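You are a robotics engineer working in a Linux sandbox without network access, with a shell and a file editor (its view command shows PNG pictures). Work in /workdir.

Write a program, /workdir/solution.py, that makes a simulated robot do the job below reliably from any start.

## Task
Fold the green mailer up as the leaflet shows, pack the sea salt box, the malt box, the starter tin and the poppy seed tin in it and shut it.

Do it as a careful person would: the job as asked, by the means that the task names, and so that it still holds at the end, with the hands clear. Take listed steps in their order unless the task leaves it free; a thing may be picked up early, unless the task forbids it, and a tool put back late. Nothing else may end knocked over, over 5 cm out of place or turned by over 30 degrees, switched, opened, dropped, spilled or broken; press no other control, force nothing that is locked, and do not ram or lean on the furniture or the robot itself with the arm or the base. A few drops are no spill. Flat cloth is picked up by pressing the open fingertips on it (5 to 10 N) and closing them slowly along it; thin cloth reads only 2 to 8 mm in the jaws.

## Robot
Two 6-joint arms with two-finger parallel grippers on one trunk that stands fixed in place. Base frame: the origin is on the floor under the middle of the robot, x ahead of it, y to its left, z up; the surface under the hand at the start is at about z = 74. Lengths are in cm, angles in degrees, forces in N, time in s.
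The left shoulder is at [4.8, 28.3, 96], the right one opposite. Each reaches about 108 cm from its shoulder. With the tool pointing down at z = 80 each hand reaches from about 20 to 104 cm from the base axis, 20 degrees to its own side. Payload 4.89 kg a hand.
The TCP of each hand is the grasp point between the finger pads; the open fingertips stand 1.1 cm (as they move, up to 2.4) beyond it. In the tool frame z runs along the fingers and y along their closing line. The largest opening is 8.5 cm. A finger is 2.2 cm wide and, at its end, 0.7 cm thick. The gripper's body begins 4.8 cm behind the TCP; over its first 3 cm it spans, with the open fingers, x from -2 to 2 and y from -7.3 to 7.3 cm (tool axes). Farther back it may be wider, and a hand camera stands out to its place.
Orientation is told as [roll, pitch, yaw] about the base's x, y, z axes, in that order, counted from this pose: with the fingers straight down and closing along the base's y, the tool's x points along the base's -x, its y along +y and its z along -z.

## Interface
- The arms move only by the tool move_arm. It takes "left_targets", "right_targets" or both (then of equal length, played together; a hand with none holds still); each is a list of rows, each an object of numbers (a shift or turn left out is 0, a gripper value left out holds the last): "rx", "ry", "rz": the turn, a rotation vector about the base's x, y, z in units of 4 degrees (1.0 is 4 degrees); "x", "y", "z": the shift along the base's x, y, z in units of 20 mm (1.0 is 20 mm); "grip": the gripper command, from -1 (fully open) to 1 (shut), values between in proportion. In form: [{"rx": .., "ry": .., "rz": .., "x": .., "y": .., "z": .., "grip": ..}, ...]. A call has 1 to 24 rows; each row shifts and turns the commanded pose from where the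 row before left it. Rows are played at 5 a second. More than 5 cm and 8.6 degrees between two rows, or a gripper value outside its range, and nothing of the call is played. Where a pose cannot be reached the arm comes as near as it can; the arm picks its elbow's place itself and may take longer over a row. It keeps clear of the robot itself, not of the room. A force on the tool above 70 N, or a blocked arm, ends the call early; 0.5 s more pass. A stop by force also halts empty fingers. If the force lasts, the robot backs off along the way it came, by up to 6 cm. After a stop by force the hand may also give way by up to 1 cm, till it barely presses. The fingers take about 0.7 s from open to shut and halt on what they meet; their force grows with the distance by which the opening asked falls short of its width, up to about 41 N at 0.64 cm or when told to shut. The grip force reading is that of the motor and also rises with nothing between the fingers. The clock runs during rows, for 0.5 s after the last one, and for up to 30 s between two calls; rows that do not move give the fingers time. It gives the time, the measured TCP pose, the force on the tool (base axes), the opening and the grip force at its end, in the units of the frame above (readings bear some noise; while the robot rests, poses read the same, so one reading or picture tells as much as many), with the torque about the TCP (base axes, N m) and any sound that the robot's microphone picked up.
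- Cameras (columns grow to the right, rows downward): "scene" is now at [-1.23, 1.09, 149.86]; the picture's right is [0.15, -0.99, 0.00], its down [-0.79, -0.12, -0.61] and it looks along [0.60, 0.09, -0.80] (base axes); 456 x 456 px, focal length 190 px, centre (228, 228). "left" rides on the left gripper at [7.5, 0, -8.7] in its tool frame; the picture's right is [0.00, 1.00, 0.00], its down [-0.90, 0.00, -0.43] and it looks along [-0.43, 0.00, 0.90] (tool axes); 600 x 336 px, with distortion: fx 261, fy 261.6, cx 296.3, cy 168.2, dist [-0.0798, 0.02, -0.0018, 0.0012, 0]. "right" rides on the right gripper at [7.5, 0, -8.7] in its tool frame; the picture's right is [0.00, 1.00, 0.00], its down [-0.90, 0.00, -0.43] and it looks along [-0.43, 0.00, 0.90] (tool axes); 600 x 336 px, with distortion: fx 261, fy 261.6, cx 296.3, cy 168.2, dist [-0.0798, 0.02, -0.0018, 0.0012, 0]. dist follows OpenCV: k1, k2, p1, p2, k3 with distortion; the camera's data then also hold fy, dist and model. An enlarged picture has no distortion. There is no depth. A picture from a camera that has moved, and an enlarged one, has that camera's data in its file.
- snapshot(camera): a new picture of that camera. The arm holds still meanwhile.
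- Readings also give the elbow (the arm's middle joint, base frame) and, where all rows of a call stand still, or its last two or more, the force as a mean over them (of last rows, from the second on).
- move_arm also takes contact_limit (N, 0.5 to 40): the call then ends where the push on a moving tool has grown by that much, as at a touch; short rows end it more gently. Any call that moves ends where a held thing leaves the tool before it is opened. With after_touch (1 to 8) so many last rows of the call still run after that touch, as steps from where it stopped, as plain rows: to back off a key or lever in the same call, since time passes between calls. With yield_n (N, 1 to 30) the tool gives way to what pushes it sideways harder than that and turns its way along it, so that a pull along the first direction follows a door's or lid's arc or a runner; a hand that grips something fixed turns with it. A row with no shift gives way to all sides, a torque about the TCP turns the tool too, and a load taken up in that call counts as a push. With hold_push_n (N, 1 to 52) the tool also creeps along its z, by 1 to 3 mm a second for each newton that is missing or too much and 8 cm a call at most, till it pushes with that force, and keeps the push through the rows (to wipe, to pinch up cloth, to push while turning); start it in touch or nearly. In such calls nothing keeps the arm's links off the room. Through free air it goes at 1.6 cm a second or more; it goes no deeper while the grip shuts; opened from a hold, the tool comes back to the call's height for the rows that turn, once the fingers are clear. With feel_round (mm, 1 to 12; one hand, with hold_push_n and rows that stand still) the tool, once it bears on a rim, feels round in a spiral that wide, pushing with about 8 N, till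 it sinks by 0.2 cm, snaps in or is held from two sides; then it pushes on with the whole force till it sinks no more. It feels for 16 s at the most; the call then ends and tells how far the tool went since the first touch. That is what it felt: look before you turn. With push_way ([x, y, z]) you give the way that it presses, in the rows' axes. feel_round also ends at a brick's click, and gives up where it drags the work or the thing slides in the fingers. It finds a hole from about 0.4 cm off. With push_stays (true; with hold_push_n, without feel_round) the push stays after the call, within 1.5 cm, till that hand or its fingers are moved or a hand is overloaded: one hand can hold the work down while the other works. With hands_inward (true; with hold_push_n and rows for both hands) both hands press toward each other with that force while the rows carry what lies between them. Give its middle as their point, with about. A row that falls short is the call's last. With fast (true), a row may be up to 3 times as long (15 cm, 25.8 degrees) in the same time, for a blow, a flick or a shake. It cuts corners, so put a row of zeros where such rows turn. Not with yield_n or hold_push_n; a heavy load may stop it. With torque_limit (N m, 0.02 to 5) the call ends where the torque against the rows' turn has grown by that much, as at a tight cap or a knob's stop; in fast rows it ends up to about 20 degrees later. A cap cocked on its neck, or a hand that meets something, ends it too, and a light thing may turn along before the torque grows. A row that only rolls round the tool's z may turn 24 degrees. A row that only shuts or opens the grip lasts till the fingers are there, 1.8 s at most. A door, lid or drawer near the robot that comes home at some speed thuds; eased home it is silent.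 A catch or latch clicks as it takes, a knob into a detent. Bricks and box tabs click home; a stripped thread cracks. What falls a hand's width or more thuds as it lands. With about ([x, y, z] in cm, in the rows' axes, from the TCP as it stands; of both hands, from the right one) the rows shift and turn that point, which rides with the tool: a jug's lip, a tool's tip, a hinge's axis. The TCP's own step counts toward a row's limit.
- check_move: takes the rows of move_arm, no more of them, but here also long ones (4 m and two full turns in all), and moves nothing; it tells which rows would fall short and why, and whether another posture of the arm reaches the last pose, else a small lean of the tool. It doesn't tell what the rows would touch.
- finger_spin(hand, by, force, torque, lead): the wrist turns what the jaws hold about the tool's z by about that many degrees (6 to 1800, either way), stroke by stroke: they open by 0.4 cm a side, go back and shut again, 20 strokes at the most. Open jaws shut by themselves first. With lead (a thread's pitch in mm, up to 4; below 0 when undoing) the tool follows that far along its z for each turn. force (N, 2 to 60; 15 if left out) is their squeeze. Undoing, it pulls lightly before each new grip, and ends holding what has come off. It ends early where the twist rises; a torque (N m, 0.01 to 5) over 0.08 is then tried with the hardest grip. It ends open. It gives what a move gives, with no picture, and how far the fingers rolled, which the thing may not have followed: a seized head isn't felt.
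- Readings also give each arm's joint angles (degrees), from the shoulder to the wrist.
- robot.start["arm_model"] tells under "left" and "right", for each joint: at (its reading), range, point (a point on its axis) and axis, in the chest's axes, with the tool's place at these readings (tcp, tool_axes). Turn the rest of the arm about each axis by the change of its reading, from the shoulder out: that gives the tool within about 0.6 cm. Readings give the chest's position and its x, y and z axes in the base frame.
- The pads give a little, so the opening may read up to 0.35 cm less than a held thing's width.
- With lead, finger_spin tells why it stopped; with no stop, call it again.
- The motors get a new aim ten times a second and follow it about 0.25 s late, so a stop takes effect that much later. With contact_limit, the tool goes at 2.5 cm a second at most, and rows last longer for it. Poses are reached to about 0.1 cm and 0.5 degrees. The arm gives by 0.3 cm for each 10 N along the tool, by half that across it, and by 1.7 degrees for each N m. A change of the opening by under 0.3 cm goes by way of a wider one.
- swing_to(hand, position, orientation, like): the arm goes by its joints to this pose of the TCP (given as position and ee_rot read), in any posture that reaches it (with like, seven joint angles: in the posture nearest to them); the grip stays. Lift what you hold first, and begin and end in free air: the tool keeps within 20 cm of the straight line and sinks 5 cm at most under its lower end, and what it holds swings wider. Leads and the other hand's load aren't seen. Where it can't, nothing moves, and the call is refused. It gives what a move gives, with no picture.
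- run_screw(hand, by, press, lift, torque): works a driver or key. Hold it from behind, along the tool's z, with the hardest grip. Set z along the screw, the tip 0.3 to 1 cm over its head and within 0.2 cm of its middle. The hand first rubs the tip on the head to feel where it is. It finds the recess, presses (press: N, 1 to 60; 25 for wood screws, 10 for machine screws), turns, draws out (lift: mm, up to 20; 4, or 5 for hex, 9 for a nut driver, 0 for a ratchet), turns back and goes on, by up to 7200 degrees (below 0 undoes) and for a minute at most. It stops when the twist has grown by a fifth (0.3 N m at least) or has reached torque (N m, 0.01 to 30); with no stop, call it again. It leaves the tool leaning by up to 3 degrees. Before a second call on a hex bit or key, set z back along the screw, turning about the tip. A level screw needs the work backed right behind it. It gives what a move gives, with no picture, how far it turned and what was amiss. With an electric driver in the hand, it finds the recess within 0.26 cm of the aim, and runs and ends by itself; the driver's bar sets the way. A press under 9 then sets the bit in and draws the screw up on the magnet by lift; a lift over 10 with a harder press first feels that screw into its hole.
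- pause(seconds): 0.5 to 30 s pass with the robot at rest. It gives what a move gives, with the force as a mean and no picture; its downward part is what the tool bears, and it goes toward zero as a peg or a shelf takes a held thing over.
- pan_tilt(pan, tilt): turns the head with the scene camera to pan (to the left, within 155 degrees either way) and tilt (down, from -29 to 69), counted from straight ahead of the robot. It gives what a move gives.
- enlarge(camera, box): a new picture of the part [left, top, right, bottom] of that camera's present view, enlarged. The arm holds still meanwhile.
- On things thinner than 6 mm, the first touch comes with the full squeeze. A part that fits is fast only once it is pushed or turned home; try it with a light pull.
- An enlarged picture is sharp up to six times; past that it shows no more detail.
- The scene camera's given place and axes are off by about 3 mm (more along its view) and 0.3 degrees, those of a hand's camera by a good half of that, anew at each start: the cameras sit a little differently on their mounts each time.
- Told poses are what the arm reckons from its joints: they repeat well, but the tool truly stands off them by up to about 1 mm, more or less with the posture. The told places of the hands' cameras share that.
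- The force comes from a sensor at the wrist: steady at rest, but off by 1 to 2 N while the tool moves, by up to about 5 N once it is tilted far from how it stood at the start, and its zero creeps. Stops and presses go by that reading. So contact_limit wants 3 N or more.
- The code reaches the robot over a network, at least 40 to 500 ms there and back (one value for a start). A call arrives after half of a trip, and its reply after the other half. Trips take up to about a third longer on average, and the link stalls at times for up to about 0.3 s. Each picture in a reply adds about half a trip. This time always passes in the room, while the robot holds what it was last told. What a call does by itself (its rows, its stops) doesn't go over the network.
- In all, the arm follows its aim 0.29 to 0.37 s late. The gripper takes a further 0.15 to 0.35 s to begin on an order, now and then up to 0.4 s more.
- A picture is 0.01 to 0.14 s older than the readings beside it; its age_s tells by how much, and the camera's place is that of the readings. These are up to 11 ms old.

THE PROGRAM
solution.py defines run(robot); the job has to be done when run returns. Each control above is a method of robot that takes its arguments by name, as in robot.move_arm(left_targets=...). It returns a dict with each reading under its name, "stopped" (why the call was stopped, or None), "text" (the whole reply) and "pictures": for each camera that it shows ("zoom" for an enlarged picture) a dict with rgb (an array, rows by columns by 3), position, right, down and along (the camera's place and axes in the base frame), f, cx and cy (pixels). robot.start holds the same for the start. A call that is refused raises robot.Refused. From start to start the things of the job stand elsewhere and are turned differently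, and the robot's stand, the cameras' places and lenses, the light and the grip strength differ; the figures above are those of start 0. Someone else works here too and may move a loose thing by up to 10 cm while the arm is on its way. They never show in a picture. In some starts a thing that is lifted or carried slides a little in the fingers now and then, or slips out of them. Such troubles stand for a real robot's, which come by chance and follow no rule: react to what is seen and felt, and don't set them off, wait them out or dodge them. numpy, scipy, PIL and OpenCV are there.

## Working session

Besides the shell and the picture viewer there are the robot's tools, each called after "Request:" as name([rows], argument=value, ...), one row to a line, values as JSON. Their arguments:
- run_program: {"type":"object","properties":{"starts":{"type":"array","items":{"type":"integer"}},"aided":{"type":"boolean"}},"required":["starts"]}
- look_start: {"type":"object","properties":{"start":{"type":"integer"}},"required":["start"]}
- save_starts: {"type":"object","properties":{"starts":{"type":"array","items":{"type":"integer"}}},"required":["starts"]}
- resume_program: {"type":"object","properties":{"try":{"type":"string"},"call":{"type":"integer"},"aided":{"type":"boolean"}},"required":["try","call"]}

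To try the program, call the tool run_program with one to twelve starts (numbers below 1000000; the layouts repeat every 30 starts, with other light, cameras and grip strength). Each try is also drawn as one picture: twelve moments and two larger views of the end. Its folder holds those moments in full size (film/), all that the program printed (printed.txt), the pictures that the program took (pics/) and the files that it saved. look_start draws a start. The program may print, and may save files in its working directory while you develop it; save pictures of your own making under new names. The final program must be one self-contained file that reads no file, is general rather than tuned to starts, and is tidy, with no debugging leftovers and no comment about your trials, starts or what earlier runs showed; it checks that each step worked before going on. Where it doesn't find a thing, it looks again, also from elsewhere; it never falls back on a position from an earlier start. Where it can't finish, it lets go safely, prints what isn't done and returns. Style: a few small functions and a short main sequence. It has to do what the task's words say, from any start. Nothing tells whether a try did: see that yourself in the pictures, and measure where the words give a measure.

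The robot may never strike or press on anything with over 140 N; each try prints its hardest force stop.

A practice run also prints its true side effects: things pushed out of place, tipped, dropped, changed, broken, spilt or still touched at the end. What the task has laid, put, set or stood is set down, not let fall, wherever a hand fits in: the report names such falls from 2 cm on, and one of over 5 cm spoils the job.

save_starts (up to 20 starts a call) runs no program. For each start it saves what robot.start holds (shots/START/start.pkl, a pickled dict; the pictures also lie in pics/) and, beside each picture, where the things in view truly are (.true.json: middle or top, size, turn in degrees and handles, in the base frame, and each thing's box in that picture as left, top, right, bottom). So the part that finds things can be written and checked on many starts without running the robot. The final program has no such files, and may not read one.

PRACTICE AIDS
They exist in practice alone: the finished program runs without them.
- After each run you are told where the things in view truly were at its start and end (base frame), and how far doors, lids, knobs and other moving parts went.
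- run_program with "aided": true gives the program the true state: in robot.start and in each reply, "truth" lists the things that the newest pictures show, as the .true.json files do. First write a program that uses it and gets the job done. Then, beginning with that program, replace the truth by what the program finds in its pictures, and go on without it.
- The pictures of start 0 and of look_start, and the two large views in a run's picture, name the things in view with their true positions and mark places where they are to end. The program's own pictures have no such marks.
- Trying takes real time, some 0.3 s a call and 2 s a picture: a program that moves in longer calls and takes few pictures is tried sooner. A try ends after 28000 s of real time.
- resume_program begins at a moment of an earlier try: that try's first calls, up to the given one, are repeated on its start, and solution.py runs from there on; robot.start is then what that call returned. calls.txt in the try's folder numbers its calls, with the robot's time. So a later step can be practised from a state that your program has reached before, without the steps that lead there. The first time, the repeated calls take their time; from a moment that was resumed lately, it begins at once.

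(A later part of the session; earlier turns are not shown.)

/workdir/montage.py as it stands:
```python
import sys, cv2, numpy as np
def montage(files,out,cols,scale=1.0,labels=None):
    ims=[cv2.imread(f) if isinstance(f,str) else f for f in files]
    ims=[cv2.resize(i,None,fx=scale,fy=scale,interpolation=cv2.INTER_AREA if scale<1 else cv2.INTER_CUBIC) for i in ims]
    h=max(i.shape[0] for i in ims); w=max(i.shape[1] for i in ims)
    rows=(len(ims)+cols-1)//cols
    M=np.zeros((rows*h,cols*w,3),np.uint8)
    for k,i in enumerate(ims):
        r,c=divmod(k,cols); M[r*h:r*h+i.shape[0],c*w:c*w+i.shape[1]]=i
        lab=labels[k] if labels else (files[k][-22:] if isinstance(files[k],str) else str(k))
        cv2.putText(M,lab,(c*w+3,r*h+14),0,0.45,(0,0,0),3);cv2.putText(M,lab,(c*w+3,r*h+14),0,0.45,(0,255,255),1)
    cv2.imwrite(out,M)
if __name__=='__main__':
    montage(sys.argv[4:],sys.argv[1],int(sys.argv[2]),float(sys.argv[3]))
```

Request:
run_program(starts=[403,410,417,424,431,438,445,452])

```text
start 403: the program ran to its end; ended at 664 s after 346 calls; force stops 0; side effects: none; picture: runs/102_start403/film.png
truly, at the start (base frame, cm): green mailer middle [73.3, -0.8, 74.1], turned -92.0 degrees; sea salt box middle [98.5, 17.3, 74.9], turned -87.0 degrees; green mailer inside top [73.7, -0.8, 74.3], turned -92.0 degrees; malt box middle [95.3, -21.2, 74.9], turned -102.0 degrees; starter tin middle [73.9, 34.3, 74.9], turned 20.0 degrees; poppy seed tin middle [79.3, -27.0, 74.9], turned -51.0 degrees; blue handle middle [70.9, 41.0, 77.0], turned 0.0 degrees; yellow handle middle [69.9, 49.5, 77.0], turned 0.0 degrees; green mailer left front ear middle [65.3, 10.8, 74.1], turned to -0.0 degrees (shut 90.0, open 0.0);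 green mailer left inner wall middle [73.8, 18.3, 74.1], turned to 0.0 degrees (shut 90.0, open 0.0); green mailer left wall top middle [73.7, 14.9, 74.1], turned to 0.0 degrees (shut 90.0, open 0.0); green mailer right front ear middle [64.6, -11.9, 74.1], turned to -0.0 degrees (shut 90.0, open 0.0); red handle middle [80.9, 40.0, 77.0], turned 0.0 degrees; green mailer left outer wall middle [73.6, 11.6, 74.1], turned to -0.0 degrees (shut 90.0, open 0.0); green mailer right inner wall middle [72.7, -19.9, 74.1], turned to 0.0 degrees (shut 90.0, open 0.0); green handle middle [79.9, 48.5, 77.0], turned 0.0 degrees
truly, at the end (base frame, cm): green mailer middle [73.3, -0.7, 74.1], turned -94.0 degrees; sea salt box middle [73.9, 2.1, 75.2], turned 176.0 degrees; green mailer inside top [73.7, -0.7, 74.3], turned -94.0 degrees; malt box middle [73.4, -3.5, 75.2], turned 177.0 degrees; starter tin middle [73.7, 2.8, 77.1], turned -58.0 degrees; poppy seed tin middle [73.2, -3.9, 77.1], turned -59.0 degrees; blue handle middle [70.9, 41.0, 77.0], turned 0.0 degrees; green mailer left wall top middle [74.0, 8.3, 80.3], turned to 82.6 degrees (shut 90.0, open 0.0); green mailer right wall top middle [72.7, -9.7, 80.3], turned to 84.2 degrees (shut 90.0, open 0.0); green mailer left front ear middle [70.6, 8.6, 77.3], turned to 89.4 degrees (shut 90.0, open 0.0); green mailer right front ear middle [69.4, -9.4, 77.3], turned to 89.7 degrees (shut 90.0, open 0.0); red handle middle [80.9, 40.0, 77.0], turned 0.0 degrees; green mailer left outer wall middle [74.0, 8.7, 77.2], turned to 89.6 degrees (shut 90.0, open 0.0); green mailer right outer wall middle [72.7, -10.0, 77.2], turned to 89.6 degrees (shut 90.0, open 0.0); green mailer left inner wall middle [73.9, 8.0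, 77.3], turned to 96.7 degrees (shut 90.0, open 0.0); green mailer right inner wall middle [72.8, -9.3, 77.3], turned to 95.1 degrees (shut 90.0, open 0.0)
truly, parts that move: green mailer left front ear turns from 90 (shut) to 0 (open) degrees: -0 at the start, -0 to 167.6 on the way, 89.4 at the end; green mailer left inner wall turns from 90 (shut) to 0 (open) degrees: 0 at the start, 0 to 109.7 on the way, 96.7 at the end; green mailer left wall top turns from 90 (shut) to 0 (open) degrees: 0 at the start, -0.6 to 98.9 on the way, 82.6 at the end; green mailer right front ear turns from 90 (shut) to 0 (open) degrees: -0 at the start, -0 to 167.1 on the way, 89.7 at the end; green mailer left outer wall turns from 90 (shut) to 0 (open) degrees: -0 at the start, -0 to 90.3 on the way, 89.6 at the end; green mailer right inner wall turns from 90 (shut) to 0 (open) degrees: 0 at the start, 0 to 99 on the way, 95.1 at the end; green mailer right wall top turns from 90 (shut) to 0 (open) degrees: 0 at the start, 0 to 99.2 on the way, 84.2 at the end; green mailer right outer wall turns from 90 (shut) to 0 (open) degrees: -0 at the start, -0 to 90.3 on the way, 89.6 at the end
The mailer is folded, packed and shut.

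start 410: the program ran to its end; ended at 590 s after 305 calls; force stops 0; side effects: none; picture: runs/102_start410/film.png
truly, at the start (base frame, cm): green mailer middle [76.1, -5.8, 74.1], turned -115.0 degrees; sea salt box middle [72.1, 31.0, 74.9], turned -129.0 degrees; green mailer inside top [76.5, -5.9, 74.3], turned -115.0 degrees; malt box middle [86.9, -35.5, 74.9], turned 171.0 degrees; starter tin middle [89.8, 23.2, 74.9], turned 129.0 degrees; poppy seed tin middle [101.3, -34.0, 74.9], turned 5.0 degrees; green mailer right inner wall middle [68.1, -23.1, 74.1], turned to 0.0 degrees (shut 90.0, open 0.0); green mailer right wall top middle [69.5, -20.1, 74.1], turned to 0.0 degrees (shut 90.0, open 0.0); green mailer right front ear middle [63.8, -12.6, 74.1], turned to -0.0 degrees (shut 90.0, open 0.0); green mailer right outer wall middle [70.9, -17.0, 74.1], turned to -0.0 degrees (shut 90.0, open 0.0); green mailer right back ear middle [78.9, -19.6, 74.1], turned to 0.0 degrees (shut 90.0, open 0.0); green mailer front wall middle [68.4, -2.3, 74.1], turned to 0.0 degrees (shut 90.0, open 0.0); green mailer left front ear middle [73.3, 8.0, 74.1], turned to -0.0 degrees (shut 90.0, open 0.0); blue handle middle [75.9, 41.0, 77.0], turned 0.0 degrees; green mailer right lid wing middle [87.0, -22.2, 74.1], turned to 0.0 degrees (shut 90.0, open 0.0); green mailer back wall middle [83.8, -9.3, 74.1], turned to -0.0 degrees (shut 90.0, open 0.0)
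truly, at the end (base frame, cm): green mailer middle [78.6, -3.6, 74.1], turned -94.0 degrees; sea salt box middle [78.8, -1.0, 75.2], turned 176.0 degrees; green mailer inside top [79.0, -3.6, 74.3], turned -94.0 degrees; malt box middle [78.6, -6.5, 75.2], turned 177.0 degrees; starter tin middle [78.6, -0.3, 77.1], turned 113.0 degrees; blue handle middle [75.9, 41.0, 77.0], turned 0.0 degrees; green mailer left wall top middle [79.2, 5.4, 80.3], turned to 83.6 degrees (shut 90.0, open 0.0); green mailer right wall top middle [78.0, -12.6, 80.3], turned to 81.0 degrees (shut 90.0, open 0.0); green mailer left front ear middle [75.8, 5.6, 77.3], turned to 89.8 degrees (shut 90.0, open 0.0); green mailer right front ear middle [74.6, -12.3, 77.3], turned to 89.4 degrees (shut 90.0, open 0.0); green mailer left outer wall middle [79.2, 5.8, 77.2], turned to 89.6 degrees (shut 90.0, open 0.0); green mailer right outer wall middle [78.0, -12.9, 77.2], turned to 89.6 degrees (shut 90.0, open 0.0); green mailer left inner wall middle [79.2, 5.1, 77.3], turned to 95.7 degrees (shut 90.0, open 0.0); green mailer left lid wing middle [79.2, 4.6, 77.8], turned to 89.0 degrees (shut 90.0, open 0.0); green mailer right inner wall middle [78.0, -12.2, 77.4], turned to 98.3 degrees (shut 90.0, open 0.0); green mailer right lid wing middle [78.2, -11.2, 77.8], turned to 103.3 degrees (shut 90.0, open 0.0)
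truly, parts that move: green mailer right inner wall turns from 90 (shut) to 0 (open) degrees: 0 at the start, 0 to 109.2 on the way, 98.3 at the end; green mailer right wall top turns from 90 (shut) to 0 (open) degrees: 0 at the start, 0 to 98.8 on the way, 81 at the end; green mailer right front ear turns from 90 (shut) to 0 (open) degrees: -0 at the start, -0 to 168.6 on the way, 89.4 at the end; green mailer right outer wall turns from 90 (shut) to 0 (open) degrees: -0 at the start, -0 to 90.3 on the way, 89.6 at the end; green mailer right back ear turns from 90 (shut) to 0 (open) degrees: 0 at the start, -59.8 to 157.8 on the way, 89.5 at the end; green mailer front wall turns from 90 (shut) to 0 (open) degrees: 0 at the start, -2.7 to 89.8 on the way, 82.9 at the end; green mailer left front ear turns from 90 (shut) to 0 (open) degrees: -0 at the start, -0 to 168.9 on the way, 89.8 at the end; green mailer right lid wing turns from 90 (shut) to 0 (open) degrees: 0 at the start, 0 to 172 on the way, 103.3 at the end
The mailer is folded, packed and shut.

start 417: the program ran to its end; ended at 717 s after 375 calls; force stops 0; side effects: none; picture: runs/102_start417/film.png
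truly, at the start (base frame, cm): green mailer middle [82.5, 7.1, 74.1], turned 58.0 degrees; sea salt box middle [84.7, 31.1, 74.9], turned 159.0 degrees; green mailer inside top [82.2, 7.3, 74.3], turned 58.0 degrees; malt box middle [90.8, -29.1, 74.9], turned -41.0 degrees; starter tin middle [78.8, 39.1, 74.9], turned 97.0 degrees; poppy seed tin middle [76.1, -28.5, 74.9], turned 124.0 degrees; green mailer tuck flap middle [61.6, 20.2, 74.1], turned to -0.0 degrees (shut 90.0, open 0.0); green mailer left inner wall middle [72.4, -9.1, 74.1], turned to 0.0 degrees (shut 90.0, open 0.0); green mailer right lid wing middle [73.8, 24.8, 74.1], turned to 0.0 degrees (shut 90.0, open 0.0); green mailer left wall top middle [74.1, -6.3, 74.1], turned to 0.0 degrees (shut 90.0, open 0.0); green mailer lid middle [68.3, 16.0, 74.1], turned to -0.0 degrees (shut 90.0, open 0.0); green mailer left outer wall middle [75.9, -3.4, 74.1], turned to -0.0 degrees (shut 90.0, open 0.0); blue handle middle [75.9, 51.0, 77.0], turned 0.0 degrees; green mailer left front ear middle [83.5, -7.0, 74.1], turned to -0.0 degrees (shut 90.0, open 0.0); green mailer left back ear middle [69.4, 1.9, 74.1], turned to 0.0 degrees (shut 90.0, open 0.0); green mailer left lid wing middle [62.7, 7.1, 74.1], turned to 0.0 degrees (shut 90.0, open 0.0)
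truly, at the end (base frame, cm): green mailer middle [77.8, 2.6, 74.1], turned -98.0 degrees; sea salt box middle [78.4, 5.9, 75.2], turned 172.0 degrees; green mailer inside top [78.2, 2.6, 74.3], turned -98.0 degrees; malt box middle [77.8, 0.1, 75.2], turned -7.0 degrees; starter tin middle [78.1, 6.3, 77.1], turned 93.0 degrees; green mailer right wall top middle [76.5, -6.3, 80.3], turned to 85.8 degrees (shut 90.0, open 0.0); green mailer left wall top middle [79.0, 11.6, 80.3], turned to 82.5 degrees (shut 90.0, open 0.0); green mailer right front ear middle [73.2, -5.8, 77.3], turned to 89.7 degrees (shut 90.0, open 0.0); green mailer left front ear middle [75.6, 12.0, 77.3], turned to 89.4 degrees (shut 90.0, open 0.0); green mailer right outer wall middle [76.5, -6.6, 77.2], turned to 89.5 degrees (shut 90.0, open 0.0); green mailer right inner wall middle [76.6, -5.9, 77.3], turned to 93.5 degrees (shut 90.0, open 0.0); green mailer left outer wall middle [79.0, 11.9, 77.2], turned to 89.6 degrees (shut 90.0, open 0.0); green mailer right lid wing middle [76.8, -5.0, 77.8], turned to 103.3 degrees (shut 90.0, open 0.0); green mailer left inner wall middle [78.9, 11.2, 77.3], turned to 96.7 degrees (shut 90.0, open 0.0); green mailer left lid wing middle [79.0, 10.8, 77.8], turned to 89.0 degrees (shut 90.0, open 0.0); blue handle middle [75.9, 51.0, 77.0], turned 0.0 degrees
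truly, parts that move: green mailer tuck flap turns from 90 (shut) to 0 (open) degrees: -0 at the start, -0 to 112 on the way, 88.1 at the end; green mailer left inner wall turns from 90 (shut) to 0 (open) degrees: 0 at the start, -0.3 to 100.3 on the way, 96.7 at the end; green mailer right lid wing turns from 90 (shut) to 0 (open) degrees: 0 at the start, 0 to 172 on the way, 103.3 at the end; green mailer left wall top turns from 90 (shut) to 0 (open) degrees: 0 at the start, -0.6 to 98.4 on the way, 82.5 at the end; green mailer lid turns from 90 (shut) to 0 (open) degrees: -0 at the start, -2.9 to 91.3 on the way, 91.3 at the end; green mailer left outer wall turns from 90 (shut) to 0 (open) degrees: -0 at the start, -2.9 to 89.7 on the way, 89.6 at the end; green mailer left front ear turns from 90 (shut) to 0 (open) degrees: -0 at the start, -0.3 to 168.1 on the way, 89.4 at the end; green mailer left back ear turns from 90 (shut) to 0 (open) degrees: 0 at the start, -66.2 to 156.9 on the way, 89.5 at the end
The mailer is folded, packed and shut.

start 424: the program ran to its end; ended at 700 s after 295 calls; force stops 0; side effects: none; picture: runs/102_start424/film.png
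truly, at the start (base frame, cm): green mailer middle [75.7, 7.0, 74.1], turned -95.0 degrees; sea salt box middle [95.3, 34.7, 74.9], turned -99.0 degrees; green mailer inside top [76.1, 7.0, 74.3], turned -95.0 degrees; malt box middle [67.9, -25.3, 74.9], turned -175.0 degrees; starter tin middle [71.2, 38.0, 74.9], turned 126.0 degrees; poppy seed tin middle [83.9, -13.9, 74.9], turned -163.0 degrees; green mailer right front ear middle [66.4, -3.5, 74.1], turned to -0.0 degrees (shut 90.0, open 0.0); green mailer right inner wall middle [74.0, -12.0, 74.1], turned to 0.0 degrees (shut 90.0, open 0.0); green mailer right wall top middle [74.3, -8.7, 74.1], turned to 0.0 degrees (shut 90.0, open 0.0); green mailer right outer wall middle [74.6, -5.3, 74.1], turned to -0.0 degrees (shut 90.0, open 0.0); green mailer left front ear middle [68.5, 19.1, 74.1], turned to -0.0 degrees (shut 90.0, open 0.0); green mailer front wall middle [67.3, 7.8, 74.1], turned to 0.0 degrees (shut 90.0, open 0.0); green mailer left inner wall middle [77.4, 26.1, 74.1], turned to 0.0 degrees (shut 90.0, open 0.0); green mailer left wall top middle [77.1, 22.8, 74.1], turned to 0.0 degrees (shut 90.0, open 0.0); green mailer right back ear middle [83.0, -5.0, 74.1], turned to 0.0 degrees (shut 90.0, open 0.0); green mailer left outer wall middle [76.8, 19.4, 74.1], turned to -0.0 degrees (shut 90.0, open 0.0)
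truly, at the end (base frame, cm): green mailer middle [73.4, 4.1, 74.1], turned -97.0 degrees; sea salt box middle [73.8, 7.2, 75.2], turned 173.0 degrees; green mailer inside top [73.8, 4.0, 74.3], turned -97.0 degrees; malt box middle [73.5, 1.1, 75.2], turned 175.0 degrees; starter tin middle [73.9, 7.8, 77.1], turned 110.0 degrees; poppy seed tin middle [73.2, 0.8, 77.1], turned -173.0 degrees; green mailer left wall top middle [74.4, 13.0, 80.3], turned to 82.4 degrees (shut 90.0, open 0.0); green mailer right wall top middle [72.3, -4.9, 80.3], turned to 80.9 degrees (shut 90.0, open 0.0); green mailer left front ear middle [71.0, 13.4, 77.3], turned to 89.7 degrees (shut 90.0, open 0.0); green mailer right front ear middle [68.9, -4.5, 77.3], turned to 89.4 degrees (shut 90.0, open 0.0); green mailer left outer wall middle [74.4, 13.3, 77.2], turned to 89.6 degrees (shut 90.0, open 0.0); green mailer right outer wall middle [72.3, -5.2, 77.2], turned to 89.6 degrees (shut 90.0, open 0.0); green mailer left inner wall middle [74.4, 12.6, 77.3], turned to 96.8 degrees (shut 90.0, open 0.0); green mailer left lid wing middle [74.4, 12.2, 77.8], turned to 89.0 degrees (shut 90.0, open 0.0); green mailer right inner wall middle [72.4, -4.5, 77.4], turned to 98.4 degrees (shut 90.0, open 0.0); green mailer right lid wing middle [72.6, -3.6, 77.8], turned to 103.2 degrees (shut 90.0, open 0.0)
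truly, parts that move: green mailer right front ear turns from 90 (shut) to 0 (open) degrees: -0 at the start, -0 to 166.7 on the way, 89.4 at the end; green mailer right inner wall turns from 90 (shut) to 0 (open) degrees: 0 at the start, 0 to 109.8 on the way, 98.4 at the end; green mailer right wall top turns from 90 (shut) to 0 (open) degrees: 0 at the start, -0.6 to 99.1 on the way, 80.9 at the end; green mailer right outer wall turns from 90 (shut) to 0 (open) degrees: -0 at the start, -0 to 90.3 on the way, 89.6 at the end; green mailer left front ear turns from 90 (shut) to 0 (open) degrees: -0 at the start, -0 to 167.9 on the way, 89.7 at the end; green mailer front wall turns from 90 (shut) to 0 (open) degrees: 0 at the start, -2.9 to 89.7 on the way, 82.9 at the end; green mailer left inner wall turns from 90 (shut) to 0 (open) degrees: 0 at the start, 0 to 108.2 on the way, 96.8 at the end; green mailer left wall top turns from 90 (shut) to 0 (open) degrees: 0 at the start, 0 to 82.4 on the way, 82.4 at the end
The mailer is folded, packed and shut.

start 431: the program ran to its end; ended at 649 s after 306 calls; force stops 0; side effects: none; picture: runs/102_start431/film.png
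truly, at the start (base frame, cm): green mailer middle [74.5, -0.6, 74.1], turned -119.0 degrees; sea salt box middle [86.3, 24.2, 74.9], turned 169.0 degrees; green mailer inside top [74.9, -0.8, 74.3], turned -119.0 degrees; malt box middle [75.7, -31.4, 74.9], turned 50.0 degrees; starter tin middle [70.1, 34.3, 74.9], turned 122.0 degrees; poppy seed tin middle [84.4, -28.8, 74.9], turned -99.0 degrees; green mailer right inner wall middle [65.3, -17.3, 74.1], turned to 0.0 degrees (shut 90.0, open 0.0); green mailer right wall top middle [66.9, -14.4, 74.1], turned to 0.0 degrees (shut 90.0, open 0.0); green mailer right outer wall middle [68.6, -11.5, 74.1], turned to -0.0 degrees (shut 90.0, open 0.0); green mailer right back ear middle [76.3, -14.5, 74.1], turned to 0.0 degrees (shut 90.0, open 0.0); green mailer right front ear middle [61.8, -6.5, 74.1], turned to -0.0 degrees (shut 90.0, open 0.0); green mailer front wall middle [67.1, 3.5, 74.1], turned to 0.0 degrees (shut 90.0, open 0.0); green mailer left front ear middle [72.7, 13.4, 74.1], turned to -0.0 degrees (shut 90.0, open 0.0); green mailer right lid wing middle [84.2, -17.8, 74.1], turned to 0.0 degrees (shut 90.0, open 0.0); green mailer left outer wall middle [80.5, 10.3, 74.1], turned to -0.0 degrees (shut 90.0, open 0.0); green mailer back wall middle [82.0, -4.7, 74.1], turned to -0.0 degrees (shut 90.0, open 0.0)
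truly, at the end (base frame, cm): green mailer middle [74.1, -0.7, 74.1], turned -99.0 degrees; sea salt box middle [74.5, 2.1, 75.2], turned 172.0 degrees; green mailer inside top [74.5, -0.8, 74.3], turned -99.0 degrees; malt box middle [73.8, -3.6, 75.2], turned -8.0 degrees; starter tin middle [74.5, 2.8, 77.1], turned 113.0 degrees; poppy seed tin middle [73.5, -4.0, 77.1], turned -101.0 degrees; green mailer left wall top middle [75.5, 8.2, 80.2], turned to 93.9 degrees (shut 90.0, open 0.0); green mailer right wall top middle [72.8, -9.6, 80.3], turned to 83.8 degrees (shut 90.0, open 0.0); green mailer left front ear middle [72.2, 8.7, 77.3], turned to 89.4 degrees (shut 90.0, open 0.0); green mailer right front ear middle [69.5, -9.1, 77.3], turned to 89.4 degrees (shut 90.0, open 0.0); blue handle middle [70.9, 46.0, 77.0], turned 0.0 degrees; green mailer left outer wall middle [75.5, 8.5, 77.2], turned to 89.6 degrees (shut 90.0, open 0.0); green mailer right outer wall middle [72.7, -10.0, 77.2], turned to 89.6 degrees (shut 90.0, open 0.0); green mailer left inner wall middle [75.4, 7.8, 77.2], turned to 85.4 degrees (shut 90.0, open 0.0); green mailer left lid wing middle [75.5, 7.4, 77.8], turned to 89.0 degrees (shut 90.0, open 0.0); green mailer right inner wall middle [72.8, -9.3, 77.3], turned to 95.5 degrees (shut 90.0, open 0.0)
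truly, parts that move: green mailer right inner wall turns from 90 (shut) to 0 (open) degrees: 0 at the start, 0 to 109.9 on the way, 95.5 at the end; green mailer right wall top turns from 90 (shut) to 0 (open) degrees: 0 at the start, 0 to 98.4 on the way, 83.8 at the end; green mailer right outer wall turns from 90 (shut) to 0 (open) degrees: -0 at the start, -0 to 90.3 on the way, 89.6 at the end; green mailer right back ear turns from 90 (shut) to 0 (open) degrees: 0 at the start, -52.9 to 157.7 on the way, 89.5 at the end; green mailer right front ear turns from 90 (shut) to 0 (open) degrees: -0 at the start, -0 to 165.8 on the way, 89.4 at the end; green mailer front wall turns from 90 (shut) to 0 (open) degrees: 0 at the start, -2.9 to 89.8 on the way, 84.8 at the end; green mailer left front ear turns from 90 (shut) to 0 (open) degrees: -0 at the start, -0 to 167 on the way, 89.4 at the end; green mailer right lid wing turns from 90 (shut) to 0 (open) degrees: 0 at the start, 0 to 172 on the way, 103.3 at the end
The mailer is folded, packed and shut.

start 438: the program ran to its end; ended at 647 s after 332 calls; force stops 1, the hardest at 74 N; side effects: none; picture: runs/102_start438/film.png
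truly, at the start (base frame, cm): green mailer middle [76.7, 4.2, 74.1], turned -57.0 degrees; sea salt box middle [72.7, 32.6, 74.9], turned 118.0 degrees; green mailer inside top [77.0, 4.4, 74.3], turned -57.0 degrees; malt box middle [67.8, -14.6, 74.9], turned 101.0 degrees; starter tin middle [77.6, 42.6, 74.9], turned -97.0 degrees; poppy seed tin middle [74.8, -26.5, 74.9], turned 162.0 degrees; green mailer left inner wall middle [66.1, 20.1, 74.1], turned to 0.0 degrees (shut 90.0, open 0.0); green mailer left wall top middle [68.0, 17.4, 74.1], turned to 0.0 degrees (shut 90.0, open 0.0); green mailer left front ear middle [63.5, 9.1, 74.1], turned to -0.0 degrees (shut 90.0, open 0.0); green mailer left outer wall middle [69.8, 14.5, 74.1], turned to -0.0 degrees (shut 90.0, open 0.0); green mailer left back ear middle [77.3, 18.3, 74.1], turned to 0.0 degrees (shut 90.0, open 0.0); blue handle middle [70.9, 51.0, 77.0], turned 0.0 degrees; green mailer front wall middle [69.6, -0.5, 74.1], turned to 0.0 degrees (shut 90.0, open 0.0); green mailer right front ear middle [76.0, -9.9, 74.1], turned to -0.0 degrees (shut 90.0, open 0.0); green mailer left lid wing middle [84.9, 22.2, 74.1], turned to 0.0 degrees (shut 90.0, open 0.0); green mailer back wall middle [83.7, 8.9, 74.1], turned to -0.0 degrees (shut 90.0, open 0.0)
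truly, at the end (base frame, cm): green mailer middle [74.2, -6.4, 74.1], turned -99.0 degrees; sea salt box middle [73.2, 8.9, 74.9], turned 176.0 degrees; green mailer inside top [74.6, -6.5, 74.3], turned -99.0 degrees; malt box middle [74.0, -9.2, 75.2], turned 171.0 degrees; starter tin middle [73.8, -9.6, 77.1], turned -141.0 degrees; poppy seed tin middle [74.8, -3.0, 75.2], turned 119.0 degrees; green mailer right wall top middle [72.8, -15.3, 80.3], turned to 81.9 degrees (shut 90.0, open 0.0); green mailer left wall top middle [75.6, 2.5, 80.2], turned to 92.6 degrees (shut 90.0, open 0.0); green mailer right front ear middle [69.5, -14.8, 77.3], turned to 89.4 degrees (shut 90.0, open 0.0); green mailer left front ear middle [72.3, 3.0, 77.3], turned to 89.4 degrees (shut 90.0, open 0.0); green mailer left outer wall middle [75.6, 2.8, 77.2], turned to 89.5 degrees (shut 90.0, open 0.0); green mailer right outer wall middle [72.7, -15.7, 77.2], turned to 89.6 degrees (shut 90.0, open 0.0); green mailer right inner wall middle [72.8, -15.0, 77.3], turned to 97.3 degrees (shut 90.0, open 0.0); green mailer left inner wall middle [75.5, 2.1, 77.2], turned to 86.7 degrees (shut 90.0, open 0.0); green mailer left lid wing middle [75.5, 1.7, 77.8], turned to 89.0 degrees (shut 90.0, open 0.0); green mailer right lid wing middle [73.1, -14.0, 77.8], turned to 103.2 degrees (shut 90.0, open 0.0)
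truly, parts that move: green mailer left inner wall turns from 90 (shut) to 0 (open) degrees: 0 at the start, -0.1 to 110 on the way, 86.7 at the end; green mailer left wall top turns from 90 (shut) to 0 (open) degrees: 0 at the start, -0.1 to 99.2 on the way, 92.6 at the end; green mailer left front ear turns from 90 (shut) to 0 (open) degrees: -0 at the start, -0 to 166 on the way, 89.4 at the end; green mailer left outer wall turns from 90 (shut) to 0 (open) degrees: -0 at the start, -0 to 90.4 on the way, 89.5 at the end; green mailer left back ear turns from 90 (shut) to 0 (open) degrees: 0 at the start, -68.5 to 158.2 on the way, 89.5 at the end; green mailer front wall turns from 90 (shut) to 0 (open) degrees: 0 at the start, -2.9 to 89.7 on the way, 84.4 at the end; green mailer right front ear turns from 90 (shut) to 0 (open) degrees: -0 at the start, -0 to 167.5 on the way, 89.4 at the end; green mailer left lid wing turns from 90 (shut) to 0 (open) degrees: 0 at the start, 0 to 156.8 on the way, 89 at the end
The mailer is folded, packed and shut.

start 445: the program ran to its end; ended at 629 s after 305 calls; force stops 0; side effects: none; picture: runs/102_start445/film.png
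truly, at the start (base frame, cm): green mailer middle [72.3, -3.4, 74.1], turned -113.0 degrees; sea salt box middle [88.1, 25.3, 74.9], turned 89.0 degrees; green mailer inside top [72.7, -3.6, 74.3], turned -113.0 degrees; malt box middle [94.7, -37.6, 74.9], turned 83.0 degrees; starter tin middle [71.2, 29.8, 74.9], turned -55.0 degrees; poppy seed tin middle [67.6, -36.4, 74.9], turned -37.0 degrees; green mailer right inner wall middle [64.9, -21.1, 74.1], turned to 0.0 degrees (shut 90.0, open 0.0); green mailer right wall top middle [66.2, -18.0, 74.1], turned to 0.0 degrees (shut 90.0, open 0.0); green mailer right outer wall middle [67.5, -14.9, 74.1], turned to -0.0 degrees (shut 90.0, open 0.0); blue handle middle [70.9, 46.0, 77.0], turned 0.0 degrees; green mailer right back ear middle [75.6, -17.1, 74.1], turned to 0.0 degrees (shut 90.0, open 0.0); red handle middle [80.9, 45.0, 77.0], turned 0.0 degrees; green mailer right front ear middle [60.3, -10.7, 74.1], turned to -0.0 degrees (shut 90.0, open 0.0); green mailer right lid wing middle [83.8, -19.5, 74.1], turned to 0.0 degrees (shut 90.0, open 0.0); green mailer left front ear middle [69.0, 10.3, 74.1], turned to -0.0 degrees (shut 90.0, open 0.0); green mailer left inner wall middle [79.7, 14.2, 74.1], turned to 0.0 degrees (shut 90.0, open 0.0)
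truly, at the end (base frame, cm): green mailer middle [73.0, -0.6, 74.1], turned -95.0 degrees; sea salt box middle [73.1, 2.3, 75.2], turned -6.0 degrees; green mailer inside top [73.4, -0.7, 74.3], turned -95.0 degrees; malt box middle [73.2, -3.5, 75.2], turned -4.0 degrees; starter tin middle [73.1, 2.8, 77.1], turned -65.0 degrees; green mailer right wall top middle [72.2, -9.6, 80.3], turned to 81.0 degrees (shut 90.0, open 0.0); green mailer left wall top middle [73.9, 8.4, 80.3], turned to 82.2 degrees (shut 90.0, open 0.0); green mailer right front ear middle [68.8, -9.3, 77.3], turned to 89.6 degrees (shut 90.0, open 0.0); green mailer left front ear middle [70.5, 8.6, 77.3], turned to 89.8 degrees (shut 90.0, open 0.0); blue handle middle [70.9, 46.0, 77.0], turned 0.0 degrees; green mailer right outer wall middle [72.2, -9.9, 77.2], turned to 89.6 degrees (shut 90.0, open 0.0); green mailer left outer wall middle [73.9, 8.7, 77.2], turned to 89.6 degrees (shut 90.0, open 0.0); green mailer right inner wall middle [72.3, -9.2, 77.4], turned to 98.2 degrees (shut 90.0, open 0.0); green mailer left inner wall middle [73.8, 8.0, 77.3], turned to 97.0 degrees (shut 90.0, open 0.0); green mailer left lid wing middle [73.9, 7.6, 77.8], turned to 89.0 degrees (shut 90.0, open 0.0); green mailer right lid wing middle [72.4, -8.3, 77.8], turned to 103.2 degrees (shut 90.0, open 0.0)
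truly, parts that move: green mailer right inner wall turns from 90 (shut) to 0 (open) degrees: 0 at the start, 0 to 109.2 on the way, 98.2 at the end; green mailer right wall top turns from 90 (shut) to 0 (open) degrees: 0 at the start, 0 to 99 on the way, 81 at the end; green mailer right outer wall turns from 90 (shut) to 0 (open) degrees: -0 at the start, -0 to 90.3 on the way, 89.6 at the end; green mailer right back ear turns from 90 (shut) to 0 (open) degrees: 0 at the start, -64.9 to 158.4 on the way, 89.5 at the end; green mailer right front ear turns from 90 (shut) to 0 (open) degrees: -0 at the start, -0 to 167.4 on the way, 89.6 at the end; green mailer right lid wing turns from 90 (shut) to 0 (open) degrees: 0 at the start, 0 to 172 on the way, 103.2 at the end; green mailer left front ear turns from 90 (shut) to 0 (open) degrees: -0 at the start, -0 to 167.2 on the way, 89.8 at the end; green mailer left inner wall turns from 90 (shut) to 0 (open) degrees: 0 at the start, 0 to 109.1 on the way, 97 at the end
The mailer is folded, packed and shut.

start 452: the program ran to its end; ended at 613 s after 300 calls; force stops 0; side effects: none; picture: runs/102_start452/film.png
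truly, at the start (base frame, cm): green mailer middle [72.8, 5.4, 74.1], turned -79.0 degrees; sea salt box middle [73.7, 37.6, 74.9], turned 98.0 degrees; green mailer inside top [73.2, 5.5, 74.3], turned -79.0 degrees; malt box middle [90.5, -14.4, 74.9], turned -1.0 degrees; starter tin middle [101.1, 27.1, 74.9], turned -136.0 degrees; poppy seed tin middle [94.5, -24.4, 74.9], turned 23.0 degrees; green mailer left front ear middle [62.4, 14.9, 74.1], turned to -0.0 degrees (shut 90.0, open 0.0); green mailer left inner wall middle [69.1, 24.2, 74.1], turned to 0.0 degrees (shut 90.0, open 0.0); green mailer left wall top middle [69.7, 20.9, 74.1], turned to 0.0 degrees (shut 90.0, open 0.0); green mailer left outer wall middle [70.4, 17.6, 74.1], turned to -0.0 degrees (shut 90.0, open 0.0); green mailer front wall middle [64.6, 3.8, 74.1], turned to 0.0 degrees (shut 90.0, open 0.0); green mailer right front ear middle [66.9, -7.4, 74.1], turned to -0.0 degrees (shut 90.0, open 0.0); green mailer left back ear middle [78.7, 18.2, 74.1], turned to 0.0 degrees (shut 90.0, open 0.0); green mailer right inner wall middle [76.6, -13.3, 74.1], turned to 0.0 degrees (shut 90.0, open 0.0); green mailer right wall top middle [75.9, -10.1, 74.1], turned to 0.0 degrees (shut 90.0, open 0.0); green mailer right outer wall middle [75.3, -6.7, 74.1], turned to -0.0 degrees (shut 90.0, open 0.0)
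truly, at the end (base frame, cm): green mailer middle [73.4, 1.3, 74.1], turned -86.0 degrees; sea salt box middle [74.2, 5.0, 75.2], turned 169.0 degrees; green mailer inside top [73.8, 1.3, 74.3], turned -86.0 degrees; malt box middle [74.2, -0.7, 75.2], turned -7.0 degrees; starter tin middle [73.9, 5.5, 77.1], turned -143.0 degrees; poppy seed tin middle [74.0, -1.1, 77.1], turned 15.0 degrees; green mailer right lid wing middle [77.4, -6.1, 85.6], turned to 103.6 degrees (shut 90.0, open 0.0); green mailer tuck flap middle [79.4, 1.7, 93.4], turned to 0.9 degrees (shut 90.0, open 0.0); green mailer left lid wing middle [78.1, 12.0, 85.5], turned to 9.8 degrees (shut 90.0, open 0.0); green mailer right wall top middle [74.0, -7.7, 80.3], turned to 80.8 degrees (shut 90.0, open 0.0); green mailer lid middle [79.1, 1.7, 85.5], turned to -1.5 degrees (shut 90.0, open 0.0); green mailer right outer wall middle [74.0, -8.0, 77.2], turned to 89.6 degrees (shut 90.0, open 0.0); green mailer right inner wall middle [73.9, -7.3, 77.4], turned to 98.4 degrees (shut 90.0, open 0.0); green mailer left wall top middle [72.8, 10.3, 80.3], turned to 80.6 degrees (shut 90.0, open 0.0); green mailer right front ear middle [70.9, -7.9, 77.1], turned to 89.5 degrees (shut 90.0, open 0.0); green mailer left outer wall middle [72.8, 10.7, 77.2], turned to 89.6 degrees (shut 90.0, open 0.0)
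truly, parts that move: green mailer left front ear turns from 90 (shut) to 0 (open) degrees: -0 at the start, -0 to 169.6 on the way, 89.5 at the end; green mailer left inner wall turns from 90 (shut) to 0 (open) degrees: 0 at the start, 0 to 109.4 on the way, 98.6 at the end; green mailer left wall top turns from 90 (shut) to 0 (open) degrees: 0 at the start, 0 to 99.2 on the way, 80.6 at the end; green mailer left outer wall turns from 90 (shut) to 0 (open) degrees: -0 at the start, -0 to 90.4 on the way, 89.6 at the end; green mailer front wall turns from 90 (shut) to 0 (open) degrees: 0 at the start, -2.9 to 89.7 on the way, 89.1 at the end; green mailer right front ear turns from 90 (shut) to 0 (open) degrees: -0 at the start, -0 to 166.5 on the way, 89.5 at the end; green mailer left back ear turns from 90 (shut) to 0 (open) degrees: 0 at the start, -71.8 to 159.1 on the way, 89.5 at the end; green mailer right inner wall turns from 90 (shut) to 0 (open) degrees: 0 at the start, 0 to 108.9 on the way, 98.4 at the end
Not done: fold the wings in, shut the lid (the left wing does not stay in).
```

View /workdir/runs/102_start438/film.png

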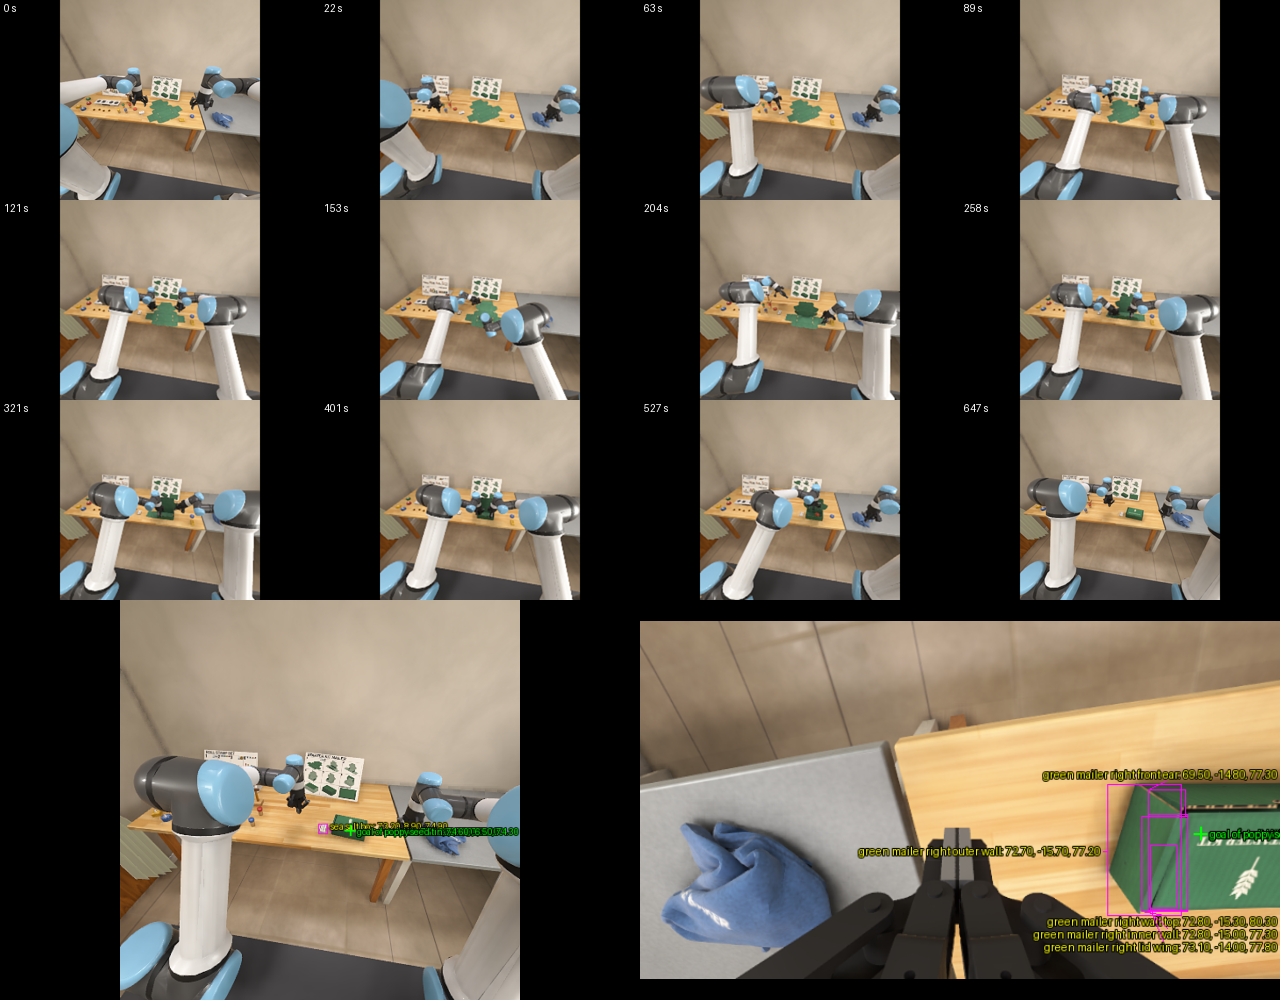

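View /workdir/runs/102_start452/film.png

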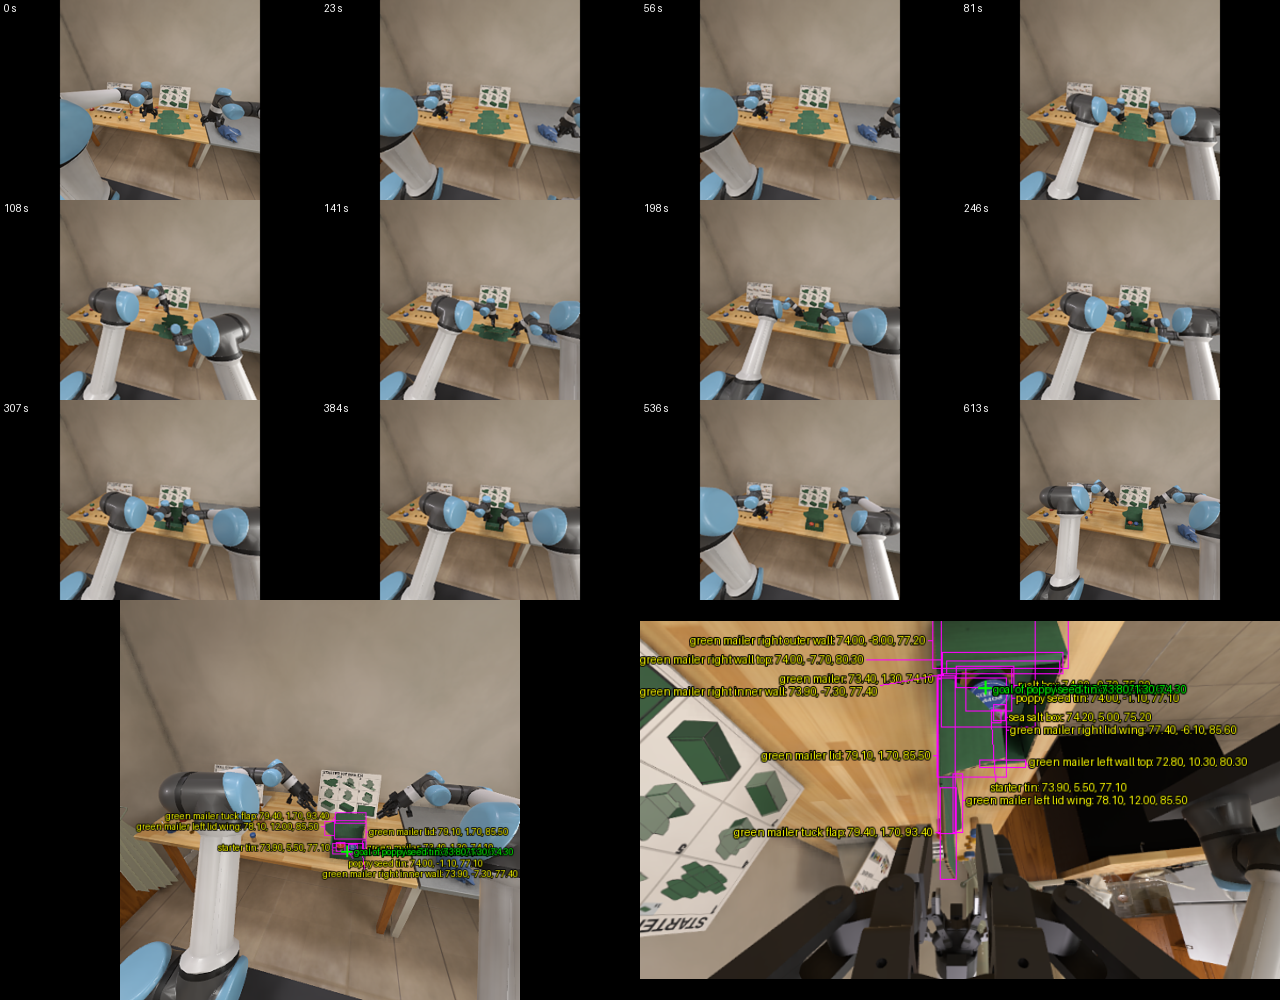

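```bash
cd /workdir; ls runs/102_start438 runs/102_start438/pics | tr '\n' ' '; echo; sed -n 1,5p runs/102_start438/calls.txt | cut -c1-300; grep -n -i "stop" runs/102_start438/calls.txt | cut -c1-250 | head -40
```

```text
runs/102_start438: calls.txt film film.png pics printed.txt solution.py  runs/102_start438/pics: 000_left.json 000_left.png 000_right.json 000_right.png 000_scene.json 000_scene.png 001_scene.json 001_scene.png 003_zoom.json 003_zoom.png 007_left.json 007_left.png 011_left.json 011_left.png 014_zoom.json 014_zoom.png 016_zoom.json 016_zoom.png 017_zoom.json 017_zoom.png 018_zoom.json 018_zoom.png 024_right.json 024_right.png 029_right.json 029_right.png 039_zoom.json 039_zoom.png 040_zoom.json 040_zoom.png 041_zoom.json 041_zoom.png 046_left.json 046_left.png 050_left.json 050_left.png 061_zoom.json 061_zoom.png 062_zoom.json 062_zoom.png 063_zoom.json 063_zoom.png 066_zoom.json 066_zoom.png 078_zoom.json 078_zoom.png 079_zoom.json 079_zoom.png 081_zoom.json 081_zoom.png 083_zoom.json 083_zoom.png 095_zoom.json 095_zoom.png 096_zoom.json 096_zoom.png 097_zoom.json 097_zoom.png 106_zoom.json 106_zoom.png 114_zoom.json 114_zoom.png 136_zoom.json 136_zoom.png 150_zoom.json 150_zoom.png 151_zoom.json 151_zoom.png 157_zoom.json 157_zoom.png 163_zoom.json 163_zoom.png 171_zoom.json 171_zoom.png 177_zoom.json 177_zoom.png 182_zoom.json 182_zoom.png 183_zoom.json 183_zoom.png 194_zoom.json 194_zoom.png 202_zoom.json 202_zoom.png 213_zoom.json 213_zoom.png 214_zoom.json 214_zoom.png 224_zoom.json 224_zoom.png 225_zoom.json 225_zoom.png 231_zoom.json 231_zoom.png 239_zoom.json 239_zoom.png 247_zoom.json 247_zoom.png 249_zoom.json 249_zoom.png 250_zoom.json 250_zoom.png 251_zoom.json 251_zoom.png 255_left.json 255_left.png 259_left.json 259_left.png 268_left.json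 268_left.png 271_zoom.json 271_zoom.png 272_zoom.json 272_zoom.png 273_zoom.json 273_zoom.png 274_zoom.json 274_zoom.png 278_right.json 278_right.png 282_right.json 282_right.png 294_right.json 294_right.png 297_zoom.json 297_zoom.png 298_zoom.json 298_zoom.png 299_zoom.json 299_zoom.png 304_left.json 304_left.png 308_left.json 308_left.png 320_left.json 320_left.png 323_zoom.json 323_zoom.png 324_zoom.json 324_zoom.png 325_zoom.json 325_zoom.png 329_right.json 329_right.png 333_right.json 333_right.png 345_right.json 345_right.png 359_zoom.json 359_zoom.png 372_zoom.json 372_zoom.png 375_right.json 375_right.png 
1 0.1 s snapshot
2 2.7 s move_arm
3 2.9 s enlarge
4 9.1 s move_arm
5 10.3 s move_arm
```

```bash
cd /workdir && P=runs/102_start438/pics; python montage.py /tmp/m1.png 3 0.7 $P/247_zoom.png $P/249_zoom.png $P/250_zoom.png $P/255_left.png $P/259_left.png $P/268_left.png $P/271_zoom.png $P/272_zoom.png $P/273_zoom.png; sed -n 215,245p runs/102_start438/calls.txt | tr '\n' ';'; echo; ls runs/102_start452/pics | grep png | tail -14 | tr '\n' ' '; tail -30 runs/102_start452/calls.txt | tr '\n' ';'
```

```text
215 433.3 s move_arm;216 434.5 s move_arm;217 434.7 s snapshot;218 435.0 s check_move;219 436.3 s move_arm;220 437.5 s move_arm;221 437.6 s snapshot;222 440.2 s move_arm;223 442.4 s move_arm;224 445.4 s move_arm;225 448.7 s move_arm;226 449.9 s move_arm;227 451.5 s move_arm;228 452.8 s move_arm;229 452.9 s snapshot;230 457.6 s move_arm;231 459.6 s move_arm;232 459.8 s enlarge;233 460.2 s enlarge;234 460.9 s enlarge;235 461.1 s enlarge;236 461.6 s check_move;237 465.9 s move_arm;238 467.1 s move_arm;239 467.2 s snapshot;240 467.5 s check_move;241 468.7 s move_arm;242 469.9 s move_arm;243 470.1 s snapshot;244 472.6 s move_arm;245 475.0 s move_arm;
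264_right.png 268_zoom.png 269_zoom.png 270_zoom.png 281_left.png 291_left.png 303_left.png 306_zoom.png 307_zoom.png 308_zoom.png 313_right.png 317_right.png 328_right.png 343_zoom.png 271 539.1 s move_arm;272 539.4 s snapshot;273 542.1 s move_arm;274 544.3 s move_arm;275 548.3 s move_arm;276 551.2 s move_arm;277 553.2 s move_arm;278 555.1 s move_arm;279 556.7 s move_arm;280 557.9 s move_arm;281 559.2 s move_arm;282 560.6 s move_arm;283 560.8 s snapshot;284 565.5 s move_arm;285 570.6 s move_arm;286 573.1 s move_arm;287 577.5 s move_arm;288 582.6 s move_arm;289 588.9 s move_arm;290 591.2 s move_arm;291 593.0 s move_arm;292 595.5 s move_arm;293 600.2 s move_arm;294 603.0 s move_arm;295 604.3 s move_arm;296 604.5 s enlarge;297 606.4 s move_arm;298 608.5 s move_arm;299 610.8 s move_arm;300 613.1 s move_arm;
```

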